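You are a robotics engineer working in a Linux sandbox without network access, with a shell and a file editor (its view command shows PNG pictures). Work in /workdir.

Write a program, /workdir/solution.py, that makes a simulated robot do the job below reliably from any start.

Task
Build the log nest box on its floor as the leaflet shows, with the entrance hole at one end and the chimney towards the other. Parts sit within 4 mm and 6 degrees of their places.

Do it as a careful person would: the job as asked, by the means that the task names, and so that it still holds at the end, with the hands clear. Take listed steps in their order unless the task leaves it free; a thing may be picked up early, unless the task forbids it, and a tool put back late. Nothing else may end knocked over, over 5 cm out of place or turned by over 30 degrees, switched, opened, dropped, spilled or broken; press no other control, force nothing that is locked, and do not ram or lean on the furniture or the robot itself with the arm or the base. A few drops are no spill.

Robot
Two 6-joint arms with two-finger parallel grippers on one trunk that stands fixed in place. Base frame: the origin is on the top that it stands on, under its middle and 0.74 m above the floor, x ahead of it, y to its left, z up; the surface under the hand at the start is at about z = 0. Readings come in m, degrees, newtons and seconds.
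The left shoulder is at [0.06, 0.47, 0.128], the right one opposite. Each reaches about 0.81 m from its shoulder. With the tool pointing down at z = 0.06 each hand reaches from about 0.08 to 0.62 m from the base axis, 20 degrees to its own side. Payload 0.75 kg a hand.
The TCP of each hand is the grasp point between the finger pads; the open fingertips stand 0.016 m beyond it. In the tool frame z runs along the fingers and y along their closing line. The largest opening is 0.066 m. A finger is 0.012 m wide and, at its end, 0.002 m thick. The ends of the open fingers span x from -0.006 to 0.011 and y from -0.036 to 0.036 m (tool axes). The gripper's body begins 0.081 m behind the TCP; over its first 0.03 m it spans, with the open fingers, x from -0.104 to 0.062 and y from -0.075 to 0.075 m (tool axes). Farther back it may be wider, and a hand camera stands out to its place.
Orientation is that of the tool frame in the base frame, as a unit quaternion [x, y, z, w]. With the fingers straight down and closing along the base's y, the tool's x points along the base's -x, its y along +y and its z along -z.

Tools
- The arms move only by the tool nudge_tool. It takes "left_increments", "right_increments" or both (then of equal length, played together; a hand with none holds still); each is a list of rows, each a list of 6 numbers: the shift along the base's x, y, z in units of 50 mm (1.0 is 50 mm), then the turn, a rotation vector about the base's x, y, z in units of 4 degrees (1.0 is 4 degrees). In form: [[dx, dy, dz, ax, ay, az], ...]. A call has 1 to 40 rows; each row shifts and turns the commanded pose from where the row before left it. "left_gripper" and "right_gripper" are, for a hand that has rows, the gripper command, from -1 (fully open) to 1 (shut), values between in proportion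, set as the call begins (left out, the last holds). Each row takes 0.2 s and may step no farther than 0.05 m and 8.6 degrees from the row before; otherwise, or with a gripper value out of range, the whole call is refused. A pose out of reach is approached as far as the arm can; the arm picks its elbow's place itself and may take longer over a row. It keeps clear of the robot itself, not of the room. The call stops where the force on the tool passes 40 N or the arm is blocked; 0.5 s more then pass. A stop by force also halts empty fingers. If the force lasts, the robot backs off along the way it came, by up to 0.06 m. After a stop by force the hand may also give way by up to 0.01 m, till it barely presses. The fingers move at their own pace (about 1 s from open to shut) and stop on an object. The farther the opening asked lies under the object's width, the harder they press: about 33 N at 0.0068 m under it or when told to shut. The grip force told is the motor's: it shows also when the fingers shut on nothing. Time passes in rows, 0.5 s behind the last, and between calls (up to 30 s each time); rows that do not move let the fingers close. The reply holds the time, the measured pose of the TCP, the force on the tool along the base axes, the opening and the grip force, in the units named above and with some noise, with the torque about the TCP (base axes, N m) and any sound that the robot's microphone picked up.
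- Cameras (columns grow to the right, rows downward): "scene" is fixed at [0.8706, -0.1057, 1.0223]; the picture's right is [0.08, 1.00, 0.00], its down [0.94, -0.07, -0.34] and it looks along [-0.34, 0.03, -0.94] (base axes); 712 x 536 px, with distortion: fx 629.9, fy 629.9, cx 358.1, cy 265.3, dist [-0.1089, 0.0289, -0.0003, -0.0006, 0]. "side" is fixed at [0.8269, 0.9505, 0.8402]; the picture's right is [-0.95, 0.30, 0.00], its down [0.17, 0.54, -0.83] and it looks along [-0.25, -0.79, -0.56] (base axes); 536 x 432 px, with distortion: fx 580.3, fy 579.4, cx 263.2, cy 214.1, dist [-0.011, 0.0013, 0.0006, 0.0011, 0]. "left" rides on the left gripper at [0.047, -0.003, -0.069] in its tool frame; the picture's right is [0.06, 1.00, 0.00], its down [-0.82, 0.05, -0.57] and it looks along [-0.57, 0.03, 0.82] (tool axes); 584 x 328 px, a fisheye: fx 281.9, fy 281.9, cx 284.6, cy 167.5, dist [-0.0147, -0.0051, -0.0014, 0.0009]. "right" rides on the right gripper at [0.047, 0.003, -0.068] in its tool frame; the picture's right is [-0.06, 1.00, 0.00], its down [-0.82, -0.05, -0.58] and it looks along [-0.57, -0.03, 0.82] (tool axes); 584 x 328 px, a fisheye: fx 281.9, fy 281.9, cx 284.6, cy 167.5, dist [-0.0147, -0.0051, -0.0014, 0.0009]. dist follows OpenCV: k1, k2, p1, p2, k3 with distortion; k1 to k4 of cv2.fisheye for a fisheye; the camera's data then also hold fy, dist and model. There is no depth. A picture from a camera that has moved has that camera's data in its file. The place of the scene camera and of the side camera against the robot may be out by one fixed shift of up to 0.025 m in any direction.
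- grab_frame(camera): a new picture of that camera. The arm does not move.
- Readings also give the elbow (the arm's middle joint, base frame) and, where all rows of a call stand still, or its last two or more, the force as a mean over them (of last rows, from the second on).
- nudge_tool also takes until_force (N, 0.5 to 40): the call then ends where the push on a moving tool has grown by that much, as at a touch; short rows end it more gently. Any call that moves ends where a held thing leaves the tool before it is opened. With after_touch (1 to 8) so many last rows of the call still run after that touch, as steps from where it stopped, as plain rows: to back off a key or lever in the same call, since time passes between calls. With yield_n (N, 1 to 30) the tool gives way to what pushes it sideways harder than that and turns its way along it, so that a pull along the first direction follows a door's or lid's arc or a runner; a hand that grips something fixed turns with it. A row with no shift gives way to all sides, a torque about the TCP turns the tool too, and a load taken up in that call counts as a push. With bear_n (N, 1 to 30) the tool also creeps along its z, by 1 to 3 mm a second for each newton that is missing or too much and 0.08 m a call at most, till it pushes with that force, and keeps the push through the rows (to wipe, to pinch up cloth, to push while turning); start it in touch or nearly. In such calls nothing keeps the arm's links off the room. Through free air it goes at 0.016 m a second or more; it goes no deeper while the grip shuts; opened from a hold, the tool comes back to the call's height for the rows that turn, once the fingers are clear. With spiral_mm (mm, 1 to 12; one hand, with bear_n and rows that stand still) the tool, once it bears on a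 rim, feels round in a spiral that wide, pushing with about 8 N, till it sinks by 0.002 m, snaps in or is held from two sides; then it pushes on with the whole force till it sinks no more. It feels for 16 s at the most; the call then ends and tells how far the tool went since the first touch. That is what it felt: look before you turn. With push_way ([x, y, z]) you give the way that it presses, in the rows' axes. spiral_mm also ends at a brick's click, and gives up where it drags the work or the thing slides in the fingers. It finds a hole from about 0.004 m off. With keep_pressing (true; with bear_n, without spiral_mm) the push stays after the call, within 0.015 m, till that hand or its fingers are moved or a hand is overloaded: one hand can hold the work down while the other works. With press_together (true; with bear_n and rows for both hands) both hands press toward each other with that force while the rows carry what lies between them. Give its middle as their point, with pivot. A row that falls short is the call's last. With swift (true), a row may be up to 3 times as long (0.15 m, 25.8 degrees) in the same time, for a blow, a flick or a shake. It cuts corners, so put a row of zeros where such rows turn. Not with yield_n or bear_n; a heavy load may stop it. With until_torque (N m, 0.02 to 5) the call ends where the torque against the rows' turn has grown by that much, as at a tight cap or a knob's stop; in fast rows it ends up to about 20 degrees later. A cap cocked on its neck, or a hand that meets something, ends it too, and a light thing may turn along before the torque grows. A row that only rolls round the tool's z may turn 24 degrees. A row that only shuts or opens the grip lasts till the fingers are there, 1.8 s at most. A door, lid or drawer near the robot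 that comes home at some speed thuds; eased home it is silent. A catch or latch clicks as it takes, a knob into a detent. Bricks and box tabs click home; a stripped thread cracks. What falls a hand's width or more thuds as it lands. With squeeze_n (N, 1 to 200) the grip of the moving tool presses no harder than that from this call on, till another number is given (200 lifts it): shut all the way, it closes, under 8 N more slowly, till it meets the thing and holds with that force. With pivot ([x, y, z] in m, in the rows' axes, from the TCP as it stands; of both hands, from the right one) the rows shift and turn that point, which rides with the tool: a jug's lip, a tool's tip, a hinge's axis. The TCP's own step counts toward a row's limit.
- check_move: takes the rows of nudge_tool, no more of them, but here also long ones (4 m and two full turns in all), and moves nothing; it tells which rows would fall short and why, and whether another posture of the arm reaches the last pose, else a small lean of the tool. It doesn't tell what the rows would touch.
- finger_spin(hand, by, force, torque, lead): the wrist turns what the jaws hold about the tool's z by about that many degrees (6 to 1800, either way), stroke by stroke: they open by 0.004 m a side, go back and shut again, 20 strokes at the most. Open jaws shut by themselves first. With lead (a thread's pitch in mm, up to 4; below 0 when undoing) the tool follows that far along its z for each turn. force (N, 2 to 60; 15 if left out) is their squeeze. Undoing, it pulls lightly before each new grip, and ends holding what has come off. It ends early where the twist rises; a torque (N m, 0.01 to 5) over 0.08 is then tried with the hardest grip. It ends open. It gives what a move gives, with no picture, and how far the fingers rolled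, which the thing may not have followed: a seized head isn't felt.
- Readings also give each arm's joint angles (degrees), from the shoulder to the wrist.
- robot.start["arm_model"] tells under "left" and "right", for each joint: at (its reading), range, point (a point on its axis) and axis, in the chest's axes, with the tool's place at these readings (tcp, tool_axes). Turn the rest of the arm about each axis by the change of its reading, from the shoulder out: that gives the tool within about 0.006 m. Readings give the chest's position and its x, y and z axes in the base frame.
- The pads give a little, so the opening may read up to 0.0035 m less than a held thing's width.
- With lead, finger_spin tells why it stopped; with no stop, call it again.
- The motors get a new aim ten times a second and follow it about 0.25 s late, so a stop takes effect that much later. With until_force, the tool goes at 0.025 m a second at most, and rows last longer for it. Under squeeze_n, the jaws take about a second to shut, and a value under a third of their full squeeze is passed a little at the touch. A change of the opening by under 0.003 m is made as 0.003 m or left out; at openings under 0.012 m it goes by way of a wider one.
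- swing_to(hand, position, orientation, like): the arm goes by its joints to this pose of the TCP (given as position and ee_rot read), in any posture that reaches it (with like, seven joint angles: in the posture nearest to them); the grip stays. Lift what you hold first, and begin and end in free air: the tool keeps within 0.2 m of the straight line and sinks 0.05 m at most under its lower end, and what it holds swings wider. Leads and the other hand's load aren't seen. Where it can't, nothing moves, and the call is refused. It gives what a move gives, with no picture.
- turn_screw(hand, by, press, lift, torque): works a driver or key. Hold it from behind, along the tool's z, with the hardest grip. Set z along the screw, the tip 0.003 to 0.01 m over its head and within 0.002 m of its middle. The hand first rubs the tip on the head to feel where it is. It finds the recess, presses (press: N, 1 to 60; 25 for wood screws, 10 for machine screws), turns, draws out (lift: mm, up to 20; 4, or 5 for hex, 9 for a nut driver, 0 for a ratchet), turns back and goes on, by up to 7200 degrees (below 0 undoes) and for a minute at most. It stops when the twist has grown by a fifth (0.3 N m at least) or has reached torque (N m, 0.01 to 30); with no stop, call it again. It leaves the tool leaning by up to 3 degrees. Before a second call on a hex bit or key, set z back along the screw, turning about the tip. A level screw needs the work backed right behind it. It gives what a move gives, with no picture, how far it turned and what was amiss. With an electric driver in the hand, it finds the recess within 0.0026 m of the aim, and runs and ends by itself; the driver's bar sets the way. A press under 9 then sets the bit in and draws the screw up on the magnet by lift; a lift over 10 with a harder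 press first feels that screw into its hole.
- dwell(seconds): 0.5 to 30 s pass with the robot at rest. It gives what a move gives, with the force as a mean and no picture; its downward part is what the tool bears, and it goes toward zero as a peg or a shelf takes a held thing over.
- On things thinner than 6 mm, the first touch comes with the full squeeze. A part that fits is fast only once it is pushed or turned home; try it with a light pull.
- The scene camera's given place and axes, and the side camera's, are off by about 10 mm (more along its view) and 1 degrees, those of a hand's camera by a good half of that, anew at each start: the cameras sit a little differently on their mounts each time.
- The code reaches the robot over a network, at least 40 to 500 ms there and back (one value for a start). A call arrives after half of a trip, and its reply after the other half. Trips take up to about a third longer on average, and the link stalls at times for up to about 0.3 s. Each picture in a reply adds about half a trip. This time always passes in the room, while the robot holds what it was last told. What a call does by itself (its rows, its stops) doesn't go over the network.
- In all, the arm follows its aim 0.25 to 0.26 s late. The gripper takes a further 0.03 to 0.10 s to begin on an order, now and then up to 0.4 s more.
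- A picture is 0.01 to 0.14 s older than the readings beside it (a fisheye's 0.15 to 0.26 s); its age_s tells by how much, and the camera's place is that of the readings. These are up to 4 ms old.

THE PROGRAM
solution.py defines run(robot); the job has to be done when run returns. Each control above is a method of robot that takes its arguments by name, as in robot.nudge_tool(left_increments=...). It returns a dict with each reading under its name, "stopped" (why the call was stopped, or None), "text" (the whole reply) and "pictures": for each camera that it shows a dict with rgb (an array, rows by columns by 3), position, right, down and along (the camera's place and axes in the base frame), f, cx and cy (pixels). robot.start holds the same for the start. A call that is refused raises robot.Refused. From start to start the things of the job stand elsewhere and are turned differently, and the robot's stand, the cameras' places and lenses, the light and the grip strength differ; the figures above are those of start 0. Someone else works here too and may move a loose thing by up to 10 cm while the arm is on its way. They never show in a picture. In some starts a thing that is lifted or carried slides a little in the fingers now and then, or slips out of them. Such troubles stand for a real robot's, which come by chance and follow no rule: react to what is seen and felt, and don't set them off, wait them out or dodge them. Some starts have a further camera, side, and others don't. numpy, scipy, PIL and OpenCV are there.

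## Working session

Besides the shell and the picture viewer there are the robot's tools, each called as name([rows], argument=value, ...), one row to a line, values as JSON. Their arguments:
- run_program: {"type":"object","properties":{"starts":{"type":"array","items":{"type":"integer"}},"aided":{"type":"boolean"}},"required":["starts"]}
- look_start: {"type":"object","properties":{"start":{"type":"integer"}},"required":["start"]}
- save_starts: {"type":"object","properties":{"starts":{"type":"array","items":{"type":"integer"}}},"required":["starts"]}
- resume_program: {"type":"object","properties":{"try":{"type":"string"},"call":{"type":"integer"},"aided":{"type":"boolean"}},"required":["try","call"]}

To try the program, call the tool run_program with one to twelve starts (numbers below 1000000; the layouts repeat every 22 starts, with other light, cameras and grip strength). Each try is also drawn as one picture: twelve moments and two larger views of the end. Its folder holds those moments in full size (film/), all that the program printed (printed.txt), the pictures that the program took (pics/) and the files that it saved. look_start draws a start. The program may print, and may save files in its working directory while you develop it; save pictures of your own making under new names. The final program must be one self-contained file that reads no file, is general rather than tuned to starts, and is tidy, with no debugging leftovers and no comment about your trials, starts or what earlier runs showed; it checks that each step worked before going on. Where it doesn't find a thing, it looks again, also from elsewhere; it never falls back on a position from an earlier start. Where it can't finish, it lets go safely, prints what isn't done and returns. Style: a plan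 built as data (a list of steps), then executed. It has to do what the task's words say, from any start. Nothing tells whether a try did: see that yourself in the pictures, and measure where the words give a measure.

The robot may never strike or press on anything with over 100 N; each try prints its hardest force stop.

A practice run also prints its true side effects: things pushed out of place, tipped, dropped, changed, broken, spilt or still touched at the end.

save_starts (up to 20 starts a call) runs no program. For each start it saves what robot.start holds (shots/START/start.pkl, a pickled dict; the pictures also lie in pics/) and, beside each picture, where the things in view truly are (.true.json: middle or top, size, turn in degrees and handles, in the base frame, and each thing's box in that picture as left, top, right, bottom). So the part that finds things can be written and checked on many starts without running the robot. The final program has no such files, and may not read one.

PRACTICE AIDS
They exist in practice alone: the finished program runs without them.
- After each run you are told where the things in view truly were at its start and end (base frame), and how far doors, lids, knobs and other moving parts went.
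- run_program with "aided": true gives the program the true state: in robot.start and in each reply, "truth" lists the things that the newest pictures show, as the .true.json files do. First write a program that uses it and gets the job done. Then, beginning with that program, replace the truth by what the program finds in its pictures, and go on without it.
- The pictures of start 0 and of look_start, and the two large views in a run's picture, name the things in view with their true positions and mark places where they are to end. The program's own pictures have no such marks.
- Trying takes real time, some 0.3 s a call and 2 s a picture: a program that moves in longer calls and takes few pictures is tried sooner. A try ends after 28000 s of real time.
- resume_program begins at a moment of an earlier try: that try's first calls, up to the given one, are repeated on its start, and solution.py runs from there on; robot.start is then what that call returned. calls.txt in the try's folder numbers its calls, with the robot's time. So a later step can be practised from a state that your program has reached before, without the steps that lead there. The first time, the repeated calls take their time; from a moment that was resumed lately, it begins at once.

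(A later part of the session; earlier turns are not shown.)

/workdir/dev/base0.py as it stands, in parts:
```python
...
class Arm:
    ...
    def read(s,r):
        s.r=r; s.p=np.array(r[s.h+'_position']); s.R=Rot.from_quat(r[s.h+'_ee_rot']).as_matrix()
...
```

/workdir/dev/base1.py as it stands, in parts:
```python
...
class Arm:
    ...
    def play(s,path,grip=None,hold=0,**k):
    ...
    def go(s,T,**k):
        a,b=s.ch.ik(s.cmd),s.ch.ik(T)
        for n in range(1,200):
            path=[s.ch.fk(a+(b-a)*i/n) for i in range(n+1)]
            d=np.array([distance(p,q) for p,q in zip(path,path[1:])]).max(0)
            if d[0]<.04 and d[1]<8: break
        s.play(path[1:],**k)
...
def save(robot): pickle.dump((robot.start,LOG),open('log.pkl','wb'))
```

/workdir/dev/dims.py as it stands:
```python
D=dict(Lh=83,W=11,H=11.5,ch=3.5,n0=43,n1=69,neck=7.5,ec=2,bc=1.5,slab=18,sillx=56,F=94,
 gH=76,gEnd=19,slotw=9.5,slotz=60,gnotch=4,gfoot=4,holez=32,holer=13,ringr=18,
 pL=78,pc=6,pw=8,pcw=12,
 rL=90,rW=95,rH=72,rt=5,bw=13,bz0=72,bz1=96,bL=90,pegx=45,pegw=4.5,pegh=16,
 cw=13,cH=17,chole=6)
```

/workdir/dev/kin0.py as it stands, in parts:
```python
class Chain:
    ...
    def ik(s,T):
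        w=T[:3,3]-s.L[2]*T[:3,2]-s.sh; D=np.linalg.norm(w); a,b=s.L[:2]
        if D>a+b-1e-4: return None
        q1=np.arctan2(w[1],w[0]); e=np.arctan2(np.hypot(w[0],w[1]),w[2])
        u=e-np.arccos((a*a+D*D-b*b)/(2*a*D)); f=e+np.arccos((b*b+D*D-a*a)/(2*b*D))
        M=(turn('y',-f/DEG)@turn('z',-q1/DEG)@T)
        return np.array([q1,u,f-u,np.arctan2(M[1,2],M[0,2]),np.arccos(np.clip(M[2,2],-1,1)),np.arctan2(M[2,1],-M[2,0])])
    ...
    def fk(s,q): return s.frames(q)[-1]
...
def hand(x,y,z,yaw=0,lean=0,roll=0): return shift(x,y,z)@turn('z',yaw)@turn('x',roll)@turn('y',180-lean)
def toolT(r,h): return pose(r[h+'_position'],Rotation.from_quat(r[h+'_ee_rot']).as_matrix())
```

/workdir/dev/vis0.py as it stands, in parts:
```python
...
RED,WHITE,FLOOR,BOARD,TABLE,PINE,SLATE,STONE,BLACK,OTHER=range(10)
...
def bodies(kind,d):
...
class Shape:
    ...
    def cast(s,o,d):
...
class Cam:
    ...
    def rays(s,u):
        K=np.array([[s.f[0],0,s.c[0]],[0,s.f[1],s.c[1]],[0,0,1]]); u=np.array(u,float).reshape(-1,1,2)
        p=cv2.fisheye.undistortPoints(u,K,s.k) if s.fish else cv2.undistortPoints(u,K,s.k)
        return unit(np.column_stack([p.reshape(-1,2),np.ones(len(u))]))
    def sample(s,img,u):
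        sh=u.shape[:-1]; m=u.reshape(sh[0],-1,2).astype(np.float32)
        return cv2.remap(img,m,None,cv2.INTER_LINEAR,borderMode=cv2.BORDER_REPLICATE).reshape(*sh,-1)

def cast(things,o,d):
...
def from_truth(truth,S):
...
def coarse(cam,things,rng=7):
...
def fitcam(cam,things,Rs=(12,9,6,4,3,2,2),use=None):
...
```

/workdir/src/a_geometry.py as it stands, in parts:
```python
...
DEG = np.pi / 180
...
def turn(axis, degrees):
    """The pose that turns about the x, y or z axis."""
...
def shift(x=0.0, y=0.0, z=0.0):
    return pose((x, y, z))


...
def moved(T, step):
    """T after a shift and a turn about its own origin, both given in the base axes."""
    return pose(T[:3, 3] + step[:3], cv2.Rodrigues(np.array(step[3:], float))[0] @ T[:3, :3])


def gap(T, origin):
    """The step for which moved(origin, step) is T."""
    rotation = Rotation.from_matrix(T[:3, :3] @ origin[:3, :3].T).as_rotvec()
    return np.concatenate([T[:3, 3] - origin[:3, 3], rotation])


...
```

run_program(starts=[2,7,10,13,21,22], aided=true)

```text
start 2: the program ran to its end; ended at 185 s after 119 calls; force stops 0; side effects: none; picture: runs/005_start2/film.png
truly, at the start (base frame, m): nest box floor middle [0.428, -0.069, 0.027], turned 179.0 degrees; notched log middle [0.572, -0.215, 0.024], turned -180.0 degrees; notched log middle [0.572, -0.268, 0.024], turned -180.0 degrees; notched log middle [0.572, -0.321, 0.024], turned -180.0 degrees; notched log middle [0.572, -0.374, 0.024], turned -180.0 degrees; notched log middle [0.572, -0.427, 0.024], turned -180.0 degrees; notched log middle [0.572, -0.48, 0.024], turned -180.0 degrees; notched log middle [0.455, -0.295, 0.024], turned 90.0 degrees; notched log middle [0.403, -0.295, 0.024], turned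 90.0 degrees; notched log middle [0.64, -0.07, 0.024], turned 90.0 degrees; notched log middle [0.585, -0.07, 0.024], turned 90.0 degrees; notched log middle [0.64, 0.13, 0.024], turned 90.0 degrees; notched log middle [0.43, 0.067, 0.024], turned -180.0 degrees; entrance gable middle [0.585, 0.13, 0.05], turned 90.0 degrees; plain gable middle [0.35, -0.295, 0.05], turned 90.0 degrees; ridge pole middle [0.43, 0.122, 0.02], turned 90.0 degrees
truly, at the end (base frame, m): nest box floor middle [0.428, -0.069, 0.027], turned 179.0 degrees; notched log middle [0.572, -0.215, 0.024], turned -180.0 degrees; notched log middle [0.572, -0.268, 0.024], turned -180.0 degrees; notched log middle [0.572, -0.321, 0.024], turned -180.0 degrees; notched log middle [0.572, -0.374, 0.024], turned -180.0 degrees; notched log middle [0.572, -0.427, 0.024], turned -180.0 degrees; notched log middle [0.572, -0.48, 0.024], turned -180.0 degrees; notched log middle [0.455, -0.295, 0.024], turned 90.0 degrees; notched log middle [0.403, -0.295, 0.024], turned 90.0 degrees; notched log middle [0.64, -0.07, 0.024], turned 90.0 degrees; notched log middle [0.585, -0.07, 0.024], turned 90.0 degrees; notched log middle [0.64, 0.13, 0.024], turned 90.0 degrees; notched log middle [0.43, 0.067, 0.024], turned -180.0 degrees; entrance gable middle [0.585, 0.13, 0.05], turned 90.0 degrees; plain gable middle [0.35, -0.295, 0.05], turned 90.0 degrees; ridge pole middle [0.43, 0.122, 0.02], turned 90.0 degrees

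start 7: the program ran to its end; ended at 143 s after 119 calls; force stops 0; side effects: none; picture: runs/005_start7/film.png
truly, at the start (base frame, m): nest box floor middle [0.44, -0.07, 0.027], turned 90.0 degrees; notched log middle [0.572, -0.215, 0.024], turned 180.0 degrees; notched log middle [0.572, -0.268, 0.024], turned 180.0 degrees; notched log middle [0.572, -0.321, 0.024], turned 180.0 degrees; notched log middle [0.572, -0.374, 0.024], turned 180.0 degrees; notched log middle [0.572, -0.427, 0.024], turned 180.0 degrees; notched log middle [0.572, -0.48, 0.024], turned 180.0 degrees; notched log middle [0.455, -0.295, 0.024], turned 90.0 degrees; notched log middle [0.403, -0.295, 0.024], turned 90.0 degrees; notched log middle [0.659, -0.099, 0.024], turned 87.0 degrees; notched log middle [0.585, -0.07, 0.024], turned 90.0 degrees; notched log middle [0.64, 0.13, 0.024], turned 90.0 degrees; notched log middle [0.43, 0.067, 0.024], turned 180.0 degrees; entrance gable middle [0.585, 0.13, 0.05], turned 90.0 degrees; plain gable middle [0.35, -0.295, 0.05], turned 90.0 degrees; ridge pole middle [0.43, 0.122, 0.02], turned 90.0 degrees
truly, at the end (base frame, m): nest box floor middle [0.44, -0.07, 0.027], turned 90.0 degrees; notched log middle [0.572, -0.215, 0.024], turned 180.0 degrees; notched log middle [0.572, -0.268, 0.024], turned 180.0 degrees; notched log middle [0.572, -0.321, 0.024], turned 180.0 degrees; notched log middle [0.572, -0.374, 0.024], turned 180.0 degrees; notched log middle [0.572, -0.427, 0.024], turned 180.0 degrees; notched log middle [0.572, -0.48, 0.024], turned 180.0 degrees; notched log middle [0.455, -0.295, 0.024], turned 90.0 degrees; notched log middle [0.403, -0.295, 0.024], turned 90.0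 degrees; notched log middle [0.659, -0.099, 0.024], turned 87.0 degrees; notched log middle [0.585, -0.07, 0.024], turned 90.0 degrees; notched log middle [0.64, 0.13, 0.024], turned 90.0 degrees; notched log middle [0.43, 0.067, 0.024], turned 180.0 degrees; entrance gable middle [0.585, 0.13, 0.05], turned 90.0 degrees; plain gable middle [0.35, -0.295, 0.05], turned 90.0 degrees; ridge pole middle [0.43, 0.122, 0.02], turned 90.0 degrees

start 10: the program ran to its end; ended at 186 s after 119 calls; force stops 0; side effects: none; picture: runs/005_start10/film.png
truly, at the start (base frame, m): nest box floor middle [0.44, -0.07, 0.027], turned 90.0 degrees; notched log middle [0.572, -0.215, 0.024], turned -180.0 degrees; notched log middle [0.572, -0.268, 0.024], turned -180.0 degrees; notched log middle [0.572, -0.321, 0.024], turned -180.0 degrees; notched log middle [0.572, -0.374, 0.024], turned -180.0 degrees; notched log middle [0.572, -0.427, 0.024], turned -180.0 degrees; notched log middle [0.572, -0.48, 0.024], turned -180.0 degrees; notched log middle [0.455, -0.295, 0.024], turned 90.0 degrees; notched log middle [0.403, -0.295, 0.024], turned 90.0 degrees; notched log middle [0.64, -0.07, 0.024], turned 90.0 degrees; notched log middle [0.585, -0.07, 0.024], turned 90.0 degrees; notched log middle [0.64, 0.13, 0.024], turned 90.0 degrees; notched log middle [0.43, 0.067, 0.024], turned -180.0 degrees; entrance gable middle [0.587, 0.143, 0.05], turned 102.0 degrees; plain gable middle [0.35, -0.295, 0.05], turned 90.0 degrees; ridge pole middle [0.43, 0.122, 0.02], turned 90.0 degrees
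truly, at the end (base frame, m): nest box floor middle [0.44, -0.07, 0.027], turned 90.0 degrees; notched log middle [0.572, -0.215, 0.024], turned -180.0 degrees; notched log middle [0.572, -0.268, 0.024], turned -180.0 degrees; notched log middle [0.572, -0.321, 0.024], turned -180.0 degrees; notched log middle [0.572, -0.374, 0.024], turned -180.0 degrees; notched log middle [0.572, -0.427, 0.024], turned -180.0 degrees; notched log middle [0.572, -0.48, 0.024], turned -180.0 degrees; notched log middle [0.455, -0.295, 0.024], turned 90.0 degrees; notched log middle [0.403, -0.295, 0.024], turned 90.0 degrees; notched log middle [0.64, -0.07, 0.024], turned 90.0 degrees; notched log middle [0.585, -0.07, 0.024], turned 90.0 degrees; notched log middle [0.64, 0.13, 0.024], turned 90.0 degrees; notched log middle [0.43, 0.067, 0.024], turned -180.0 degrees; entrance gable middle [0.587, 0.143, 0.05], turned 102.0 degrees; plain gable middle [0.35, -0.295, 0.05], turned 90.0 degrees; ridge pole middle [0.43, 0.122, 0.02], turned 90.0 degrees

start 13: the program ran to its end; ended at 202 s after 120 calls; force stops 0; side effects: none; picture: runs/005_start13/film.png
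truly, at the start (base frame, m): nest box floor middle [0.44, -0.07, 0.027], turned 90.0 degrees; notched log middle [0.572, -0.215, 0.024], turned 180.0 degrees; notched log middle [0.572, -0.268, 0.024], turned 180.0 degrees; notched log middle [0.572, -0.321, 0.024], turned 180.0 degrees; notched log middle [0.572, -0.374, 0.024], turned 180.0 degrees; notched log middle [0.572, -0.427, 0.024], turned 180.0 degrees; notched log middle [0.572, -0.48, 0.024], turned 180.0 degrees; notched log middle [0.455, -0.295, 0.024], turned 90.0 degrees; notched log middle [0.403, -0.295, 0.024], turned 90.0 degrees; notched log middle [0.64, -0.07, 0.024], turned 90.0 degrees; notched log middle [0.585, -0.07, 0.024], turned 90.0 degrees; notched log middle [0.64, 0.13, 0.024], turned 90.0 degrees; notched log middle [0.43, 0.067, 0.024], turned 180.0 degrees; entrance gable middle [0.585, 0.13, 0.05], turned 90.0 degrees; plain gable middle [0.35, -0.295, 0.05], turned 90.0 degrees; ridge pole middle [0.43, 0.122, 0.02], turned 90.0 degrees
truly, at the end (base frame, m): nest box floor middle [0.44, -0.07, 0.027], turned 90.0 degrees; notched log middle [0.572, -0.215, 0.024], turned 180.0 degrees; notched log middle [0.572, -0.268, 0.024], turned 180.0 degrees; notched log middle [0.572, -0.321, 0.024], turned 180.0 degrees; notched log middle [0.572, -0.374, 0.024], turned 180.0 degrees; notched log middle [0.572, -0.427, 0.024], turned 180.0 degrees; notched log middle [0.572, -0.48, 0.024], turned 180.0 degrees; notched log middle [0.455, -0.295, 0.024], turned 90.0 degrees; notched log middle [0.403, -0.295, 0.024], turned 90.0 degrees; notched log middle [0.64, -0.07, 0.024], turned 90.0 degrees; notched log middle [0.585, -0.07, 0.024], turned 90.0 degrees; notched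 log middle [0.64, 0.13, 0.024], turned 90.0 degrees; notched log middle [0.43, 0.067, 0.024], turned 180.0 degrees; entrance gable middle [0.585, 0.13, 0.05], turned 90.0 degrees; plain gable middle [0.35, -0.295, 0.05], turned 90.0 degrees; ridge pole middle [0.43, 0.122, 0.02], turned 90.0 degrees

start 21: the program ran to its end; ended at 191 s after 119 calls; force stops 0; side effects: none; picture: runs/005_start21/film.png
truly, at the start (base frame, m): nest box floor middle [0.44, -0.07, 0.027], turned 90.0 degrees; notched log middle [0.572, -0.215, 0.024], turned 180.0 degrees; notched log middle [0.572, -0.268, 0.024], turned 180.0 degrees; notched log middle [0.572, -0.321, 0.024], turned 180.0 degrees; notched log middle [0.572, -0.374, 0.024], turned 180.0 degrees; notched log middle [0.572, -0.427, 0.024], turned 180.0 degrees; notched log middle [0.572, -0.48, 0.024], turned 180.0 degrees; notched log middle [0.455, -0.295, 0.024], turned 90.0 degrees; notched log middle [0.403, -0.295, 0.024], turned 90.0 degrees; notched log middle [0.64, -0.07, 0.024], turned 90.0 degrees; notched log middle [0.585, -0.07, 0.024], turned 90.0 degrees; notched log middle [0.64, 0.13, 0.024], turned 90.0 degrees; notched log middle [0.43, 0.067, 0.024], turned 180.0 degrees; entrance gable middle [0.585, 0.13, 0.05], turned 90.0 degrees; plain gable middle [0.35, -0.295, 0.05], turned 90.0 degrees; ridge pole middle [0.43, 0.122, 0.02], turned 90.0 degrees
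truly, at the end (base frame, m): nest box floor middle [0.44, -0.07, 0.027], turned 90.0 degrees; notched log middle [0.572, -0.215, 0.024], turned 180.0 degrees; notched log middle [0.572, -0.268, 0.024], turned 180.0 degrees; notched log middle [0.572, -0.321, 0.024], turned 180.0 degrees; notched log middle [0.572, -0.374, 0.024], turned 180.0 degrees; notched log middle [0.572, -0.427, 0.024], turned 180.0 degrees; notched log middle [0.572, -0.48, 0.024], turned 180.0 degrees; notched log middle [0.455, -0.295, 0.024], turned 90.0 degrees; notched log middle [0.403, -0.295, 0.024], turned 90.0 degrees; notched log middle [0.64, -0.07, 0.024], turned 90.0 degrees; notched log middle [0.585, -0.07, 0.024], turned 90.0 degrees; notched log middle [0.64, 0.13, 0.024], turned 90.0 degrees; notched log middle [0.43, 0.067, 0.024], turned 180.0 degrees; entrance gable middle [0.585, 0.13, 0.05], turned 90.0 degrees; plain gable middle [0.35, -0.295, 0.05], turned 90.0 degrees; ridge pole middle [0.43, 0.122, 0.02], turned 90.0 degrees

start 22: the program ran to its end; ended at 173 s after 121 calls; force stops 0; side effects: none; picture: runs/005_start22/film.png
truly, at the start (base frame, m): nest box floor middle [0.44, -0.07, 0.027], turned 90.0 degrees; notched log middle [0.572, -0.215, 0.024], turned -180.0 degrees; notched log middle [0.572, -0.268, 0.024], turned -180.0 degrees; notched log middle [0.572, -0.321, 0.024], turned -180.0 degrees; notched log middle [0.572, -0.374, 0.024], turned -180.0 degrees; notched log middle [0.527, -0.429, 0.024], turned -177.0 degrees; notched log middle [0.572, -0.48, 0.024], turned -180.0 degrees; notched log middle [0.455, -0.295, 0.024], turned 90.0 degrees; notched log middle [0.403, -0.295, 0.024], turned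 90.0 degrees; notched log middle [0.64, -0.07, 0.024], turned 90.0 degrees; notched log middle [0.585, -0.07, 0.024], turned 90.0 degrees; notched log middle [0.64, 0.13, 0.024], turned 90.0 degrees; notched log middle [0.43, 0.067, 0.024], turned -180.0 degrees; entrance gable middle [0.585, 0.13, 0.05], turned 90.0 degrees; plain gable middle [0.343, -0.354, 0.05], turned 84.0 degrees; ridge pole middle [0.43, 0.122, 0.02], turned 90.0 degrees
truly, at the end (base frame, m): nest box floor middle [0.44, -0.07, 0.027], turned 90.0 degrees; notched log middle [0.572, -0.215, 0.024], turned -180.0 degrees; notched log middle [0.572, -0.268, 0.024], turned -180.0 degrees; notched log middle [0.572, -0.321, 0.024], turned -180.0 degrees; notched log middle [0.572, -0.374, 0.024], turned -180.0 degrees; notched log middle [0.527, -0.429, 0.024], turned -177.0 degrees; notched log middle [0.572, -0.48, 0.024], turned -180.0 degrees; notched log middle [0.455, -0.295, 0.024], turned 90.0 degrees; notched log middle [0.403, -0.295, 0.024], turned 90.0 degrees; notched log middle [0.64, -0.07, 0.024], turned 90.0 degrees; notched log middle [0.585, -0.07, 0.024], turned 90.0 degrees; notched log middle [0.64, 0.13, 0.024], turned 90.0 degrees; notched log middle [0.43, 0.067, 0.024], turned -180.0 degrees; entrance gable middle [0.585, 0.13, 0.05], turned 90.0 degrees; plain gable middle [0.343, -0.354, 0.05], turned 84.0 degrees; ridge pole middle [0.43, 0.122, 0.02], turned 90.0 degrees
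```

```bash
cd /workdir; ls -la --time-style=full-iso runs/*/log.pkl; cat runs/*/printed.txt | grep STOP
```

```text
-rw-r--r-- 1 agent agent  4034942 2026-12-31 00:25:01.385014662 +0000 runs/003_start0/log.pkl
-rw-r--r-- 1 agent agent 18618793 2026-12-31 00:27:12.503081693 +0000 runs/004_start0/log.pkl
-rw-r--r-- 1 agent agent 26218848 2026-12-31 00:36:11.755101402 +0000 runs/005_start10/log.pkl
-rw-r--r-- 1 agent agent 26218744 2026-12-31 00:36:41.215102479 +0000 runs/005_start13/log.pkl
-rw-r--r-- 1 agent agent 26219442 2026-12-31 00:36:13.835101478 +0000 runs/005_start2/log.pkl
-rw-r--r-- 1 agent agent 26219246 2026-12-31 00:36:16.655101581 +0000 runs/005_start21/log.pkl
-rw-r--r-- 1 agent agent 26219148 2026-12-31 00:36:06.815101222 +0000 runs/005_start22/log.pkl
-rw-r--r-- 1 agent agent 26218742 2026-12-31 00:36:02.999101082 +0000 runs/005_start7/log.pkl
```

```bash
cd /workdir; cat > dev/t4.py <<'E'
exec(open('/workdir/dev/vis0.py').read()); exec(open('/workdir/dev/kin0.py').read())
np.set_printoptions(linewidth=200,suppress=True,precision=2)
import sys
for s in (7,13):
    st,LOG=pickle.load(open(f'runs/005_start{s}/log.pkl','rb')); ch=Chain(st,'right'); print(ch.sh,np.array(ch.L)*1e3)
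    pc=pq=None; pt=0
    for e in [e for e in LOG if e['h']=='right'][14:(48 if s==7 else 32)]:
        qc=ch.ik(e['cmd'])/DEG; q=ch.ik(toolT(e['r'],'right'))/DEG
        if pc is not None: print('%4.1f'%(e['r']['time']-pt),' '.join('%6.2f'%x for x in np.clip(qc-pc,-99,99)),'|',' '.join('%5.2f'%x for x in q-qc),'|',e['r']['right_contact_force'])
        pc,pq,pt=qc,q,e['r']['time']
    print(q,e['r']['right_joint angles'])
E
python3 dev/t4.py
```

```text
[ 0.06 -0.47  0.13] [305.91 299.97 199.73]
 3.7  19.40  -8.56  15.49 -17.58  -5.26  99.00 | -0.12  0.60  0.20  0.08 -0.24 -0.50 | [8.5, 2.9, 0.8]
 3.7  15.01  12.98  -8.70  25.63 -40.04  89.91 |  0.20  0.16 -0.18 -2.27  1.98  1.74 | [-6.3, -6.2, -2.2]
 4.4  14.18   8.64 -15.60 -28.42  29.89 -86.62 | -0.17 -0.77  2.13  0.17 -1.14  0.40 | [-7.9, -9.6, -2.8]
 1.5  -1.41   1.45  -2.83   3.92   0.75  -1.52 |  0.34 -0.85  2.17 -0.43 -1.14  0.54 | [-8.7, -9.8, -2.8]
 0.8   0.00   0.00   0.00   0.00   0.00   0.00 |  0.33 -0.84  2.13 -0.43 -1.11  0.52 | [-8.4, -9.4, -2.7]
 1.0   0.41  -0.37   0.20   0.41  -0.36   1.77 | -0.10 -0.40  1.77 -0.46 -0.80 -0.16 | [-2.0, -3.1, -0.9]
 0.8   0.55   0.36  -0.63  -1.41   0.87   0.26 | -0.00 -0.68  2.19 -0.29 -1.16  0.25 | [-7.7, -10.5, -1.9]
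 1.4   0.02  -0.72   1.31  -0.45  -0.49   0.05 | -0.00 -0.05  1.59 -0.28 -1.31  0.38 | [6.4, 5.9, 3.3]
 0.8   0.14  -0.14   0.48  -0.38  -0.38  -0.06 | -0.06  0.15  1.26 -0.23 -1.09  0.38 | [6.9, 7.7, 2.0]
 0.8   0.00   0.00   0.00   0.00   0.00   0.00 | -0.05  0.12  1.34 -0.24 -1.13  0.39 | [5.2, 7.2, 2.1]
 1.0   0.06  -0.24   0.57  -0.15  -0.59  -0.18 | -0.05  0.45  1.13 -0.17 -0.74  0.70 | [6.5, 7.8, 1.8]
 1.3   0.40  -0.30   0.41  -1.19   0.01   0.15 | -0.13  0.58  1.76 -0.15 -1.31  0.40 | [8.8, 11.0, 1.4]
 0.8   0.40  -0.24   0.48  -0.73  -0.17   0.90 | -0.10  0.71  1.60 -0.24 -1.26 -0.02 | [9.4, 10.5, 1.2]
 1.4   0.06  -0.17   0.71  -0.48  -0.60  -0.28 | -0.14  0.81  1.19  0.09 -0.72  0.23 | [10.3, 11.1, 0.4]
 0.8   0.00   0.00   0.00   0.00   0.00   0.00 | -0.14  0.81  1.19  0.09 -0.72  0.23 | [8.4, 10.5, 1.1]
 0.9   0.05   0.28  -0.73   0.06   0.75   0.04 | -0.20  0.51  1.93  0.06 -1.30  0.16 | [3.0, 3.0, -2.2]
 1.4  -0.25  -0.00  -0.10   0.17   0.34  -0.23 |  0.01  0.44  2.06 -0.16 -1.34  0.43 | [2.8, 1.7, -2.8]
 1.4   0.11  -0.72   1.53   0.08  -1.30   0.05 | -0.05  1.04  0.90 -0.39 -0.68  0.32 | [9.3, 10.6, 0.8]
 0.8  -1.59  -2.07   3.20   1.70  -1.35  -2.75 |  0.18  0.86  0.78 -0.34 -0.70  0.55 | [8.4, 9.4, 0.6]
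 0.8   0.00   0.00   0.00   0.00   0.00   0.00 |  0.14  0.77  0.99 -0.24 -0.77  0.39 | [7.9, 9.4, 0.6]
 0.9   0.11   1.20  -2.01  -0.61   1.91   0.19 |  0.03 -0.43  2.05 -0.03 -1.19  0.16 | [-6.3, -6.5, -2.4]
 1.3   1.39  -1.15   2.59  -4.19  -2.09   1.20 | -0.24  0.80  0.77  0.05 -0.74 -0.26 | [7.9, 8.6, 1.3]
 0.8  -0.35   1.21  -3.08   0.72   2.82   0.11 |  0.13 -0.48  2.34 -0.29 -1.42 -0.21 | [-6.8, -7.2, -2.5]
 0.8   0.22   0.93  -0.98   0.62   0.24   0.26 | -0.14 -0.51  2.01 -0.38 -1.12 -0.27 | [-7.7, -9.2, -2.6]
 0.8   0.00   0.00   0.00   0.00   0.00   0.00 | -0.12 -0.48  1.95 -0.39 -1.08 -0.14 | [-6.6, -8.5, -0.9]
 0.9   0.42   1.97  -1.19  -1.00   0.35   2.29 | -0.17 -0.87  2.24 -0.16 -1.23 -0.37 | [-6.4, -8.8, -1.9]
 0.8  -0.01  -1.23   2.01   0.43  -2.08   0.06 | -0.06  0.32  0.72 -0.53 -0.31 -0.01 | [6.1, 6.4, 2.3]
 0.8  -0.66   0.24  -0.81   0.78   0.96  -0.92 |  0.48  0.07  1.70 -0.25 -0.88  0.45 | [-4.0, -3.5, -2.3]
 0.8   0.08  -0.22   0.14   0.23  -0.07  -0.40 |  0.39  0.33  1.49 -0.36 -0.74  0.59 | [0.8, 0.8, -1.9]
 0.8   0.00   0.00   0.00   0.00   0.00   0.00 |  0.38  0.34  1.43 -0.36 -0.70  0.57 | [-1.4, 0.0, -1.9]
 0.9   0.82  -0.75  -0.09  -2.37   0.78  -0.35 | -0.07  0.96  1.66 -0.04 -1.12  0.81 | [2.1, 2.5, -2.6]
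 0.8  -0.35   0.75  -1.43   1.56   0.10  -1.01 |  0.35  0.27  1.72 -0.41 -0.86  0.53 | [-4.0, -3.8, -2.7]
 0.8  -1.23  -0.71   0.99   4.68  -1.31  -0.70 |  0.34  0.83  1.17 -0.52 -0.94  0.63 | [8.8, 12.0, 1.3]
[50.38 45.73 50.08 -9.96 75.09 51.95] [50.4, 34.5, 0.0, 61.3, -9.8, 75.1, 51.8]
[ 0.06 -0.47  0.13] [305.93 300.   199.75]
 3.8 -17.50  -2.71   4.01  19.42  -2.92  67.33 |  0.67  2.27 -1.96 -1.44  2.27  0.22 | [6.3, 1.9, -0.8]
 3.9 -15.64   3.62  -7.41  14.41  26.38 -99.00 |  0.32 -0.15  0.22 -0.18 -0.17  0.75 | [-11.6, -0.5, -3.7]
 3.6  45.46   3.87   1.06 -28.75 -37.10   7.43 |  0.22  0.28  0.06 -0.08 -0.14 -0.41 | [-4.7, -5.5, -0.6]
 1.3  -0.07   0.10  -0.15   0.28  -0.03  -0.40 |  0.26  0.12  0.31 -0.29 -0.25 -0.04 | [-4.8, -5.1, -0.9]
 1.0   0.00   0.00   0.00   0.00   0.00   0.00 |  0.26  0.13  0.28 -0.29 -0.23 -0.03 | [-4.8, -6.2, -0.6]
 1.4  -0.24  -0.18   0.15   0.17  -0.11   0.10 |  0.36  0.39  0.03 -0.45 -0.12 -0.05 | [-2.0, -1.6, 0.7]
 0.9   0.06   0.10  -0.32   0.04   0.56   0.04 |  0.23  0.30  0.28 -0.09 -0.18 -0.16 | [-6.4, -7.1, -2.3]
 1.0   0.04  -0.42   0.56  -0.20   0.04   0.24 |  0.17  0.83  0.07  0.05 -0.44 -0.46 | [6.5, 8.2, 1.9]
 0.9   0.53  -0.70   1.21  -0.96  -0.88   0.66 | -0.27  1.16  0.51 -0.10 -0.61 -0.03 | [9.9, 11.2, 0.8]
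 1.0   0.00   0.00   0.00   0.00   0.00   0.00 | -0.24  1.14  0.47 -0.10 -0.55 -0.02 | [9.3, 10.7, 0.8]
 1.9  -0.48  -2.81   4.71  -0.46  -2.14  -1.69 |  0.23  1.32  0.10  0.06 -0.24  0.26 | [5.1, 6.3, -0.7]
 1.0   0.03   0.49  -0.94   0.24   0.55   1.23 |  0.16  0.76  1.11 -0.15 -0.83 -0.44 | [4.4, 4.5, -1.4]
 1.0   0.03   1.24  -2.03   0.40   1.32  -0.33 |  0.18 -0.43  1.54 -0.21 -0.95  0.04 | [-7.0, -7.6, -2.1]
 1.5  -0.11  -0.40   1.11   0.60  -1.19   0.34 |  0.32 -0.08  0.48 -0.30 -0.21 -0.21 | [-1.6, -2.3, 1.1]
 0.9   0.00   0.00   0.00   0.00   0.00   0.00 |  0.30 -0.09  0.49 -0.30 -0.22 -0.23 | [-1.4, -1.9, 1.1]
 1.4   0.13   0.65  -1.25  -0.15   0.90  -0.00 |  0.12 -0.66  1.52  0.00 -0.75 -0.35 | [-8.3, -9.1, -1.7]
 0.9   2.31   1.28  -3.54  -3.51   4.42   2.12 | -0.06 -0.61  1.62  0.04 -0.82 -0.22 | [-6.4, -9.5, -1.6]
[ 52.78  44.2   49.42 -15.37  79.52  54.45] [52.8, 33.1, 0.0, 60.5, -15.3, 79.6, 54.3]
```

```bash
cd /workdir; cat src/a_geometry.py dev/kin0.py dev/base1.py - > solution.py <<'E'
def run(robot):
    np.set_printoptions(linewidth=200,suppress=True,precision=2)
    R=Arm(robot,'right'); L=Arm(robot,'left')
    L.go(hand(.36,.55,.25,0,0))
    T0=hand(.44,-.07,.13,0,20); R.go(T0,hold=2,grip=-1)
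    def rep(tag):
        g=gap(R.T,T0); c=gap(R.cmd,T0); print('%-6s %5.1f'%(tag,R.r['time']),'cmd',' '.join('%5.1f'%v for v in c[:3]*1e3),'| at',' '.join('%5.1f'%v for v in g[:3]*1e3),'|',' '.join('%5.2f'%v for v in g[3:]/DEG),'| dq',' '.join('%5.2f'%v for v in (R.ch.ik(R.T)-R.ch.ik(R.cmd))/DEG),R.r['right_contact_force'])
    rep('go')
    for i in range(2): R.play([],hold=1); rep('zero')
    R.play([],hold=15); rep('zero15')
    R.r=robot.dwell(seconds=5); R.T=toolT(R.r,'right'); rep('dwell')
    for ax in (0,2):
        for sg in (1,-1):
            for i in range(7):
                d=np.zeros(6); d[ax]=sg*.0015; R.play([moved(R.cmd,d)]); rep('xyz'[ax])
    for d in (.02,-.02,.02,-.02):
        R.play([shift(z=d*(i+1)/4)@R.cmd for i in range(4)]); rep('bigz')
    for amp in (8,5):
        C=R.cmd; q=R.ch.ik(C)
        R.play([R.ch.fk(q+np.array([.4,1,-1,.5,.5,.5])*DEG*1.2*(1-i/amp)*(-1)**i) for i in range(amp+1)]); rep('dither')
        R.play([],hold=1); rep('zero')
    save(robot)
E
```

```text
(no output)
```

run_program(starts=[7])

```text
start 7: the program ran to its end; ended at 50 s after 42 calls; force stops 0; side effects: none; picture: runs/006_start7/film.png
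truly, at the start (base frame, m): nest box floor middle [0.44, -0.07, 0.027], turned 90.0 degrees; notched log middle [0.572, -0.215, 0.024], turned 180.0 degrees; notched log middle [0.572, -0.268, 0.024], turned 180.0 degrees; notched log middle [0.572, -0.321, 0.024], turned 180.0 degrees; notched log middle [0.572, -0.374, 0.024], turned 180.0 degrees; notched log middle [0.572, -0.427, 0.024], turned 180.0 degrees; notched log middle [0.572, -0.48, 0.024], turned 180.0 degrees; notched log middle [0.455, -0.295, 0.024], turned 90.0 degrees; notched log middle [0.403, -0.295, 0.024], turned 90.0 degrees; notched log middle [0.659, -0.099, 0.024], turned 87.0 degrees; notched log middle [0.585, -0.07, 0.024], turned 90.0 degrees; notched log middle [0.64, 0.13, 0.024], turned 90.0 degrees; notched log middle [0.43, 0.067, 0.024], turned 180.0 degrees; entrance gable middle [0.585, 0.13, 0.05], turned 90.0 degrees; plain gable middle [0.35, -0.295, 0.05], turned 90.0 degrees; ridge pole middle [0.43, 0.122, 0.02], turned 90.0 degrees
truly, at the end (base frame, m): nest box floor middle [0.44, -0.07, 0.027], turned 90.0 degrees; notched log middle [0.572, -0.215, 0.024], turned 180.0 degrees; notched log middle [0.572, -0.268, 0.024], turned 180.0 degrees; notched log middle [0.572, -0.321, 0.024], turned 180.0 degrees; notched log middle [0.572, -0.374, 0.024], turned 180.0 degrees; notched log middle [0.572, -0.427, 0.024], turned 180.0 degrees; notched log middle [0.572, -0.48, 0.024], turned 180.0 degrees; notched log middle [0.455, -0.295, 0.024], turned 90.0 degrees; notched log middle [0.403, -0.295, 0.024], turned 90.0 degrees; notched log middle [0.659, -0.099, 0.024], turned 87.0 degrees; notched log middle [0.585, -0.07, 0.024], turned 90.0 degrees; notched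 log middle [0.64, 0.13, 0.024], turned 90.0 degrees; notched log middle [0.43, 0.067, 0.024], turned 180.0 degrees; entrance gable middle [0.585, 0.13, 0.05], turned 90.0 degrees; plain gable middle [0.35, -0.295, 0.05], turned 90.0 degrees; ridge pole middle [0.43, 0.122, 0.02], turned 90.0 degrees
10  0.67  1.79 -0.24 -1.18  0.47 [4.7, 6.1, -1.5]
z       31.8 cmd   0.0   0.0   7.5 | at  -1.3  -4.0  -8.5 | -1.33  0.77 -0.35 | dq -0.06  0.72  1.69 -0.35 -0.75  0.58 [-1.0, -1.8, -3.5]
z       32.6 cmd   0.0   0.0   9.0 | at  -1.5  -3.6  -7.3 | -1.33  0.77 -0.35 | dq -0.01  0.76  1.68 -0.36 -0.77  0.63 [-0.6, -0.8, -4.1]
z       33.4 cmd   0.0   0.0  10.5 | at  -1.9  -3.5  -6.7 | -1.35  0.89 -0.24 | dq -0.01  0.77  1.81 -0.26 -0.85  0.53 [0.1, 1.7, -4.5]
z       34.2 cmd   0.0   0.0   9.0 | at  -1.7  -3.1  -6.4 | -1.24  0.77 -0.22 | dq  0.01  0.71  1.59 -0.27 -0.74  0.49 [5.1, 6.1, -1.4]
z       35.0 cmd   0.0   0.0   7.5 | at  -1.4  -2.7  -6.4 | -1.13  0.66 -0.20 | dq  0.02  0.67  1.39 -0.29 -0.66  0.46 [4.8, 5.3, -0.8]
z       35.7 cmd   0.0   0.0   6.0 | at  -0.7  -1.8  -5.9 | -0.90  0.55 -0.16 | dq -0.00  0.69  0.99 -0.21 -0.56  0.36 [7.1, 9.1, 0.6]
z       36.5 cmd   0.0   0.0   4.5 | at  -0.6  -1.6  -6.2 | -0.81  0.42 -0.03 | dq  0.01  0.58  0.98 -0.24 -0.62  0.25 [7.4, 8.7, 0.7]
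z       37.3 cmd   0.0   0.0   3.0 | at  -0.6  -1.3  -6.8 | -0.81  0.42 -0.03 | dq  0.03  0.61  0.75 -0.23 -0.43  0.21 [6.8, 9.5, 2.0]
z       38.1 cmd   0.0   0.0   1.5 | at  -0.5  -1.1  -7.2 | -0.72  0.30  0.11 | dq  0.03  0.51  0.75 -0.24 -0.49  0.10 [6.2, 7.8, 1.1]
z       38.9 cmd   0.0   0.0  -0.0 | at  -0.4  -1.1  -7.6 | -0.60  0.19  0.13 | dq  0.03  0.37  0.78 -0.26 -0.56  0.10 [5.8, 7.3, 2.2]
bigz    40.3 cmd   0.0   0.0  20.0 | at  -1.5  -3.3   2.4 | -1.35  0.66 -0.24 | dq  0.04  0.67  2.10 -0.47 -1.15  0.68 [-0.2, -0.3, -3.6]
bigz    41.6 cmd   0.0   0.0  -0.0 | at  -0.2  -0.2  -6.0 | -0.42  0.08  0.39 | dq  0.04  0.30  0.63 -0.19 -0.62 -0.16 [4.7, 5.4, 1.6]
bigz    43.0 cmd   0.0   0.0  20.0 | at  -1.7  -3.9   2.2 | -1.47  0.77 -0.26 | dq  0.01  0.66  2.13 -0.44 -1.03  0.63 [-0.8, 0.2, -3.2]
bigz    44.4 cmd   0.0   0.0  -0.0 | at  -0.5  -0.7  -6.8 | -0.51  0.08  0.26 | dq  0.07  0.28  0.82 -0.29 -0.67  0.04 [6.0, 6.6, 0.9]
dither  46.8 cmd   0.0   0.0  -0.0 | at  -3.7  -2.3 -11.6 | -1.08  0.66  0.16 | dq  0.21  0.29  1.59 -0.21 -0.58  0.26 [-1.2, -1.1, -1.8]
zero    47.6 cmd   0.0   0.0  -0.0 | at  -3.4  -1.9 -11.4 | -0.96  0.55  0.18 | dq  0.22  0.28  1.59 -0.24 -0.73  0.29 [2.9, 4.4, -0.6]
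dither  49.3 cmd   0.0   0.0  -0.0 | at  -3.3  -2.1 -10.6 | -0.96  0.55  0.18 | dq  0.19  0.23  1.52 -0.23 -0.62  0.23 [1.5, 2.4, -0.8]
zero    50.1 cmd   0.0   0.0  -0.0 | at  -3.2  -2.1 -10.5 | -0.96  0.55  0.18 | dq  0.18  0.25  1.48 -0.22 -0.60  0.22 [0.6, 1.1, -1.2]
```

```bash
cd /workdir; cat $(ls -d runs/* | tail -1)/printed.txt
```

```text
go       6.0 cmd   0.0   0.0  -0.0 | at  -1.3  -6.0  -6.4 | -0.47  0.30  0.03 | dq -0.29 -0.68  2.31 -0.10 -1.12  0.01 [-6.7, -8.6, -0.5]
zero     6.8 cmd   0.0   0.0  -0.0 | at  -1.2  -5.9  -6.3 | -0.36  0.19  0.05 | dq -0.28 -0.76  2.47 -0.13 -1.34  0.06 [-6.6, -8.5, -1.3]
zero     7.5 cmd   0.0   0.0  -0.0 | at  -1.2  -5.8  -6.3 | -0.36  0.19  0.05 | dq -0.28 -0.75  2.44 -0.13 -1.33  0.07 [-6.4, -7.3, -0.8]
zero15  11.1 cmd   0.0   0.0  -0.0 | at  -0.8  -5.2  -5.9 | -0.25  0.19  0.07 | dq -0.30 -0.67  2.23 -0.05 -1.30  0.00 [-2.8, -2.5, -0.3]
dwell   16.7 cmd   0.0   0.0  -0.0 | at  -0.7  -4.9  -6.1 | -0.25  0.08  0.07 | dq -0.25 -0.64  2.25 -0.16 -1.40  0.10 [-2.0, -3.3, 0.1]
x       17.5 cmd   1.5   0.0  -0.0 | at  -0.7  -4.9  -6.1 | -0.25  0.08  0.07 | dq -0.12 -0.86  2.61 -0.20 -1.50  0.28 [-4.7, -5.9, 0.1]
x       18.3 cmd   3.0   0.0  -0.0 | at  -0.2  -4.4  -5.5 | -0.23  0.08 -0.04 | dq  0.01 -0.92  2.61 -0.23 -1.39  0.50 [-6.4, -7.0, -0.9]
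x       19.0 cmd   4.5   0.0  -0.0 | at   1.0  -2.6  -5.8 | -0.23 -0.04 -0.04 | dq  0.19 -0.69  2.30 -0.36 -1.32  0.69 [-7.6, -9.4, -1.9]
x       19.8 cmd   6.0   0.0  -0.0 | at   2.0  -2.2  -5.2 | -0.23 -0.04 -0.04 | dq  0.26 -0.71  2.23 -0.36 -1.21  0.73 [-8.2, -9.0, -2.2]
x       20.6 cmd   7.5   0.0  -0.0 | at   3.6  -2.6  -5.9 | -0.32 -0.04 -0.17 | dq  0.26 -0.68  2.30 -0.45 -1.21  0.88 [-8.2, -8.9, -2.0]
x       21.4 cmd   9.0   0.0  -0.0 | at   4.1  -1.7  -5.3 | -0.23 -0.04 -0.04 | dq  0.38 -0.77  2.34 -0.39 -1.24  0.86 [-8.0, -9.1, -2.3]
x       22.2 cmd  10.5   0.0  -0.0 | at   6.1  -1.3  -4.3 | -0.21 -0.04 -0.15 | dq  0.36 -0.64  1.94 -0.37 -0.96  0.88 [-8.8, -9.2, -2.7]
x       23.0 cmd   9.0   0.0  -0.0 | at   6.4  -1.4  -4.2 | -0.21 -0.04 -0.15 | dq  0.20 -0.40  1.50 -0.32 -0.82  0.66 [-1.2, -2.2, -0.4]
x       23.7 cmd   7.5   0.0  -0.0 | at   6.5  -1.3  -4.3 | -0.21 -0.04 -0.15 | dq  0.07 -0.14  1.07 -0.28 -0.69  0.47 [1.8, 2.5, 1.4]
x       24.5 cmd   6.0   0.0  -0.0 | at   6.5  -1.3  -4.3 | -0.21 -0.04 -0.15 | dq -0.06  0.09  0.69 -0.24 -0.58  0.29 [2.0, 2.9, 1.8]
x       25.3 cmd   4.5   0.0  -0.0 | at   5.4  -1.1  -5.5 | -0.21  0.08 -0.15 | dq -0.12  0.27  0.59 -0.14 -0.60  0.23 [4.7, 4.4, 2.3]
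x       26.1 cmd   3.0   0.0  -0.0 | at   3.8  -1.8  -8.3 | -0.43  0.30 -0.19 | dq -0.17  0.45  0.76 -0.10 -0.65  0.23 [6.8, 6.5, 1.3]
x       26.9 cmd   1.5   0.0  -0.0 | at   2.4  -2.6 -11.8 | -0.79  0.55 -0.14 | dq -0.23  0.74  0.89 -0.11 -0.66  0.12 [8.0, 8.9, 1.2]
x       27.7 cmd   0.0   0.0  -0.0 | at   0.2  -1.4 -12.2 | -0.81  0.55 -0.03 | dq -0.09  0.86  0.77 -0.12 -0.63  0.14 [9.0, 10.0, 1.6]
z       28.5 cmd   0.0   0.0   1.5 | at   0.0  -1.6 -12.1 | -0.90  0.66 -0.16 | dq -0.09  0.96  0.83 -0.11 -0.63  0.28 [6.8, 6.8, -1.1]
z       29.3 cmd   0.0   0.0   3.0 | at  -0.4  -2.2 -12.6 | -1.13  0.66 -0.20 | dq -0.04  0.99  1.17 -0.29 -0.77  0.44 [3.8, 4.0, -1.5]
z       30.2 cmd   0.0   0.0   4.5 | at  -0.4  -2.2 -12.3 | -1.02  0.66 -0.18 | dq -0.06  0.95  1.48 -0.24 -1.13  0.49 [4.3, 5.0, -1.5]
z       30.9 cmd   0.0   0.0   6.0 | at  -0.8  -3.2 -10.0 | -1.02  0.66 -0.18 | dq -0.10  0.67  1.79 -0.24 -1.18  0.47 [4.7, 6.1, -1.5]
z       31.8 cmd   0.0   0.0   7.5 | at  -1.3  -4.0  -8.5 | -1.33  0.77 -0.35 | dq -0.06  0.72  1.69 -0.35 -0.75  0.58 [-1.0, -1.8, -3.5]
z       32.6 cmd   0.0   0.0   9.0 | at  -1.5  -3.6  -7.3 | -1.33  0.77 -0.35 | dq -0.01  0.76  1.68 -0.36 -0.77  0.63 [-0.6, -0.8, -4.1]
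z       33.4 cmd   0.0   0.0  10.5 | at  -1.9  -3.5  -6.7 | -1.35  0.89 -0.24 | dq -0.01  0.77  1.81 -0.26 -0.85  0.53 [0.1, 1.7, -4.5]
z       34.2 cmd   0.0   0.0   9.0 | at  -1.7  -3.1  -6.4 | -1.24  0.77 -0.22 | dq  0.01  0.71  1.59 -0.27 -0.74  0.49 [5.1, 6.1, -1.4]
z       35.0 cmd   0.0   0.0   7.5 | at  -1.4  -2.7  -6.4 | -1.13  0.66 -0.20 | dq  0.02  0.67  1.39 -0.29 -0.66  0.46 [4.8, 5.3, -0.8]
z       35.7 cmd   0.0   0.0   6.0 | at  -0.7  -1.8  -5.9 | -0.90  0.55 -0.16 | dq -0.00  0.69  0.99 -0.21 -0.56  0.36 [7.1, 9.1, 0.6]
z       36.5 cmd   0.0   0.0   4.5 | at  -0.6  -1.6  -6.2 | -0.81  0.42 -0.03 | dq  0.01  0.58  0.98 -0.24 -0.62  0.25 [7.4, 8.7, 0.7]
z       37.3 cmd   0.0   0.0   3.0 | at  -0.6  -1.3  -6.8 | -0.81  0.42 -0.03 | dq  0.03  0.61  0.75 -0.23 -0.43  0.21 [6.8, 9.5, 2.0]
z       38.1 cmd   0.0   0.0   1.5 | at  -0.5  -1.1  -7.2 | -0.72  0.30  0.11 | dq  0.03  0.51  0.75 -0.24 -0.49  0.10 [6.2, 7.8, 1.1]
z       38.9 cmd   0.0   0.0  -0.0 | at  -0.4  -1.1  -7.6 | -0.60  0.19  0.13 | dq  0.03  0.37  0.78 -0.26 -0.56  0.10 [5.8, 7.3, 2.2]
bigz    40.3 cmd   0.0   0.0  20.0 | at  -1.5  -3.3   2.4 | -1.35  0.66 -0.24 | dq  0.04  0.67  2.10 -0.47 -1.15  0.68 [-0.2, -0.3, -3.6]
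bigz    41.6 cmd   0.0   0.0  -0.0 | at  -0.2  -0.2  -6.0 | -0.42  0.08  0.39 | dq  0.04  0.30  0.63 -0.19 -0.62 -0.16 [4.7, 5.4, 1.6]
bigz    43.0 cmd   0.0   0.0  20.0 | at  -1.7  -3.9   2.2 | -1.47  0.77 -0.26 | dq  0.01  0.66  2.13 -0.44 -1.03  0.63 [-0.8, 0.2, -3.2]
bigz    44.4 cmd   0.0   0.0  -0.0 | at  -0.5  -0.7  -6.8 | -0.51  0.08  0.26 | dq  0.07  0.28  0.82 -0.29 -0.67  0.04 [6.0, 6.6, 0.9]
dither  46.8 cmd   0.0   0.0  -0.0 | at  -3.7  -2.3 -11.6 | -1.08  0.66  0.16 | dq  0.21  0.29  1.59 -0.21 -0.58  0.26 [-1.2, -1.1, -1.8]
zero    47.6 cmd   0.0   0.0  -0.0 | at  -3.4  -1.9 -11.4 | -0.96  0.55  0.18 | dq  0.22  0.28  1.59 -0.24 -0.73  0.29 [2.9, 4.4, -0.6]
dither  49.3 cmd   0.0   0.0  -0.0 | at  -3.3  -2.1 -10.6 | -0.96  0.55  0.18 | dq  0.19  0.23  1.52 -0.23 -0.62  0.23 [1.5, 2.4, -0.8]
zero    50.1 cmd   0.0   0.0  -0.0 | at  -3.2  -2.1 -10.5 | -0.96  0.55  0.18 | dq  0.18  0.25  1.48 -0.22 -0.60  0.22 [0.6, 1.1, -1.2]
```

```bash
cd /workdir
cat > dev/t5.py <<'E'
exec(open('/workdir/dev/vis0.py').read())
np.set_printoptions(linewidth=200,suppress=True,precision=2)
S={k:Shape(bodies(k,D)) for k in 'log floor gable entrance pole roof chimney board'.split()}
def stats(c,th):
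    g=np.array([(x,y) for x in range(4,c.w-4,3) for y in range(4,c.h-4,3)],float)
    d=c.rays(g)@c.T[:3,:3].T; col=cast(th,c.T[:3,3],d)[1]
    p=c.sample(c.img,g[:,None])[:,0]+4; f=np.column_stack([np.log(p[:,0]/p[:,1]),np.log(p[:,2]/p[:,1]),p[:,1]-4])
    ok=np.ones(len(g),bool)
    if c.fish: ok=(g[:,1]<95)|(abs(g[:,0]-285)<70)
    return [np.median(f[ok&(col==k)],0) if (ok&(col==k)).sum()>5 else np.full(3,np.nan) for k in(RED,WHITE,FLOOR,BOARD,PINE,SLATE)]
A=[];out={}
for s in range(40):
    st=pickle.load(open(f'shots/{s}/start.pkl','rb')); truth=json.load(open(f'shots/{s}/pics/000_scene.true.json'))['things']
    W=from_truth(truth,S); use=np.arange(len(W)); Tp=[T for k,T in W if k=='pole'][0]; Tp=Tp@turn('z',180*(Tp[0,0]<0))
    W+=[('board',Tp@shift(.075,-.192,-.008)),('roof',Tp@shift(0,.14,-.008))]
    th=[(S[k],T) for k,T in W]
    for cam in('scene','side','left','right'):
        c=Cam(st['pictures'][cam]); sc=coarse(c,th,7 if c.fish else 4)
        if sc is None: continue
        q=fitcam(c,th,use=use); a=np.array(stats(c,th)); e=gap(c.T,c.T0)
        if q[1]>250: A.append(a); out[s,cam]=c.T
        if cam=='scene': print(s,q[1],round(q[2],2),(e[:3]*1e3).round(0),(e[3:]/DEG).round(1),a[0],a[1],a[3])
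A=np.array(A); print(len(A))
for k,n in enumerate('RED WHITE FLOOR BOARD PINE SLATE'.split()):
    print(n,np.nanpercentile(A[:,k],[2,50,98],axis=0).T.ravel(),'rel board',np.nanpercentile(A[:,k,:2]-A[:,3,:2],[2,50,98],axis=0).T.ravel(),np.nanpercentile(A[:,k,2]/A[:,3,2],[2,50,98]))
pickle.dump(out,open('dev/startcams.pkl','wb'))
E
python3 dev/t5.py
```

```text
Traceback (most recent call last):
  File "/workdir/dev/t5.py", line 20, in <module>
    q=fitcam(c,th,use=use); a=np.array(stats(c,th)); e=gap(c.T,c.T0)
                                       ~~~~~^^^^^^
  File "/workdir/dev/t5.py", line 7, in stats
    p=c.sample(c.img,g[:,None])[:,0]+4; f=np.column_stack([np.log(p[:,0]/p[:,1]),np.log(p[:,2]/p[:,1]),p[:,1]-4])
      ~~~~~~~~^^^^^^^^^^^^^^^^^
  File "<string>", line 92, in sample
cv2.error: OpenCV(4.12.0) /io/opencv/modules/imgproc/src/imgwarp.cpp:1713: error: (-215:Assertion failed) dst.cols < SHRT_MAX && dst.rows < SHRT_MAX && src.cols < SHRT_MAX && src.rows < SHRT_MAX in function 'remap'
```

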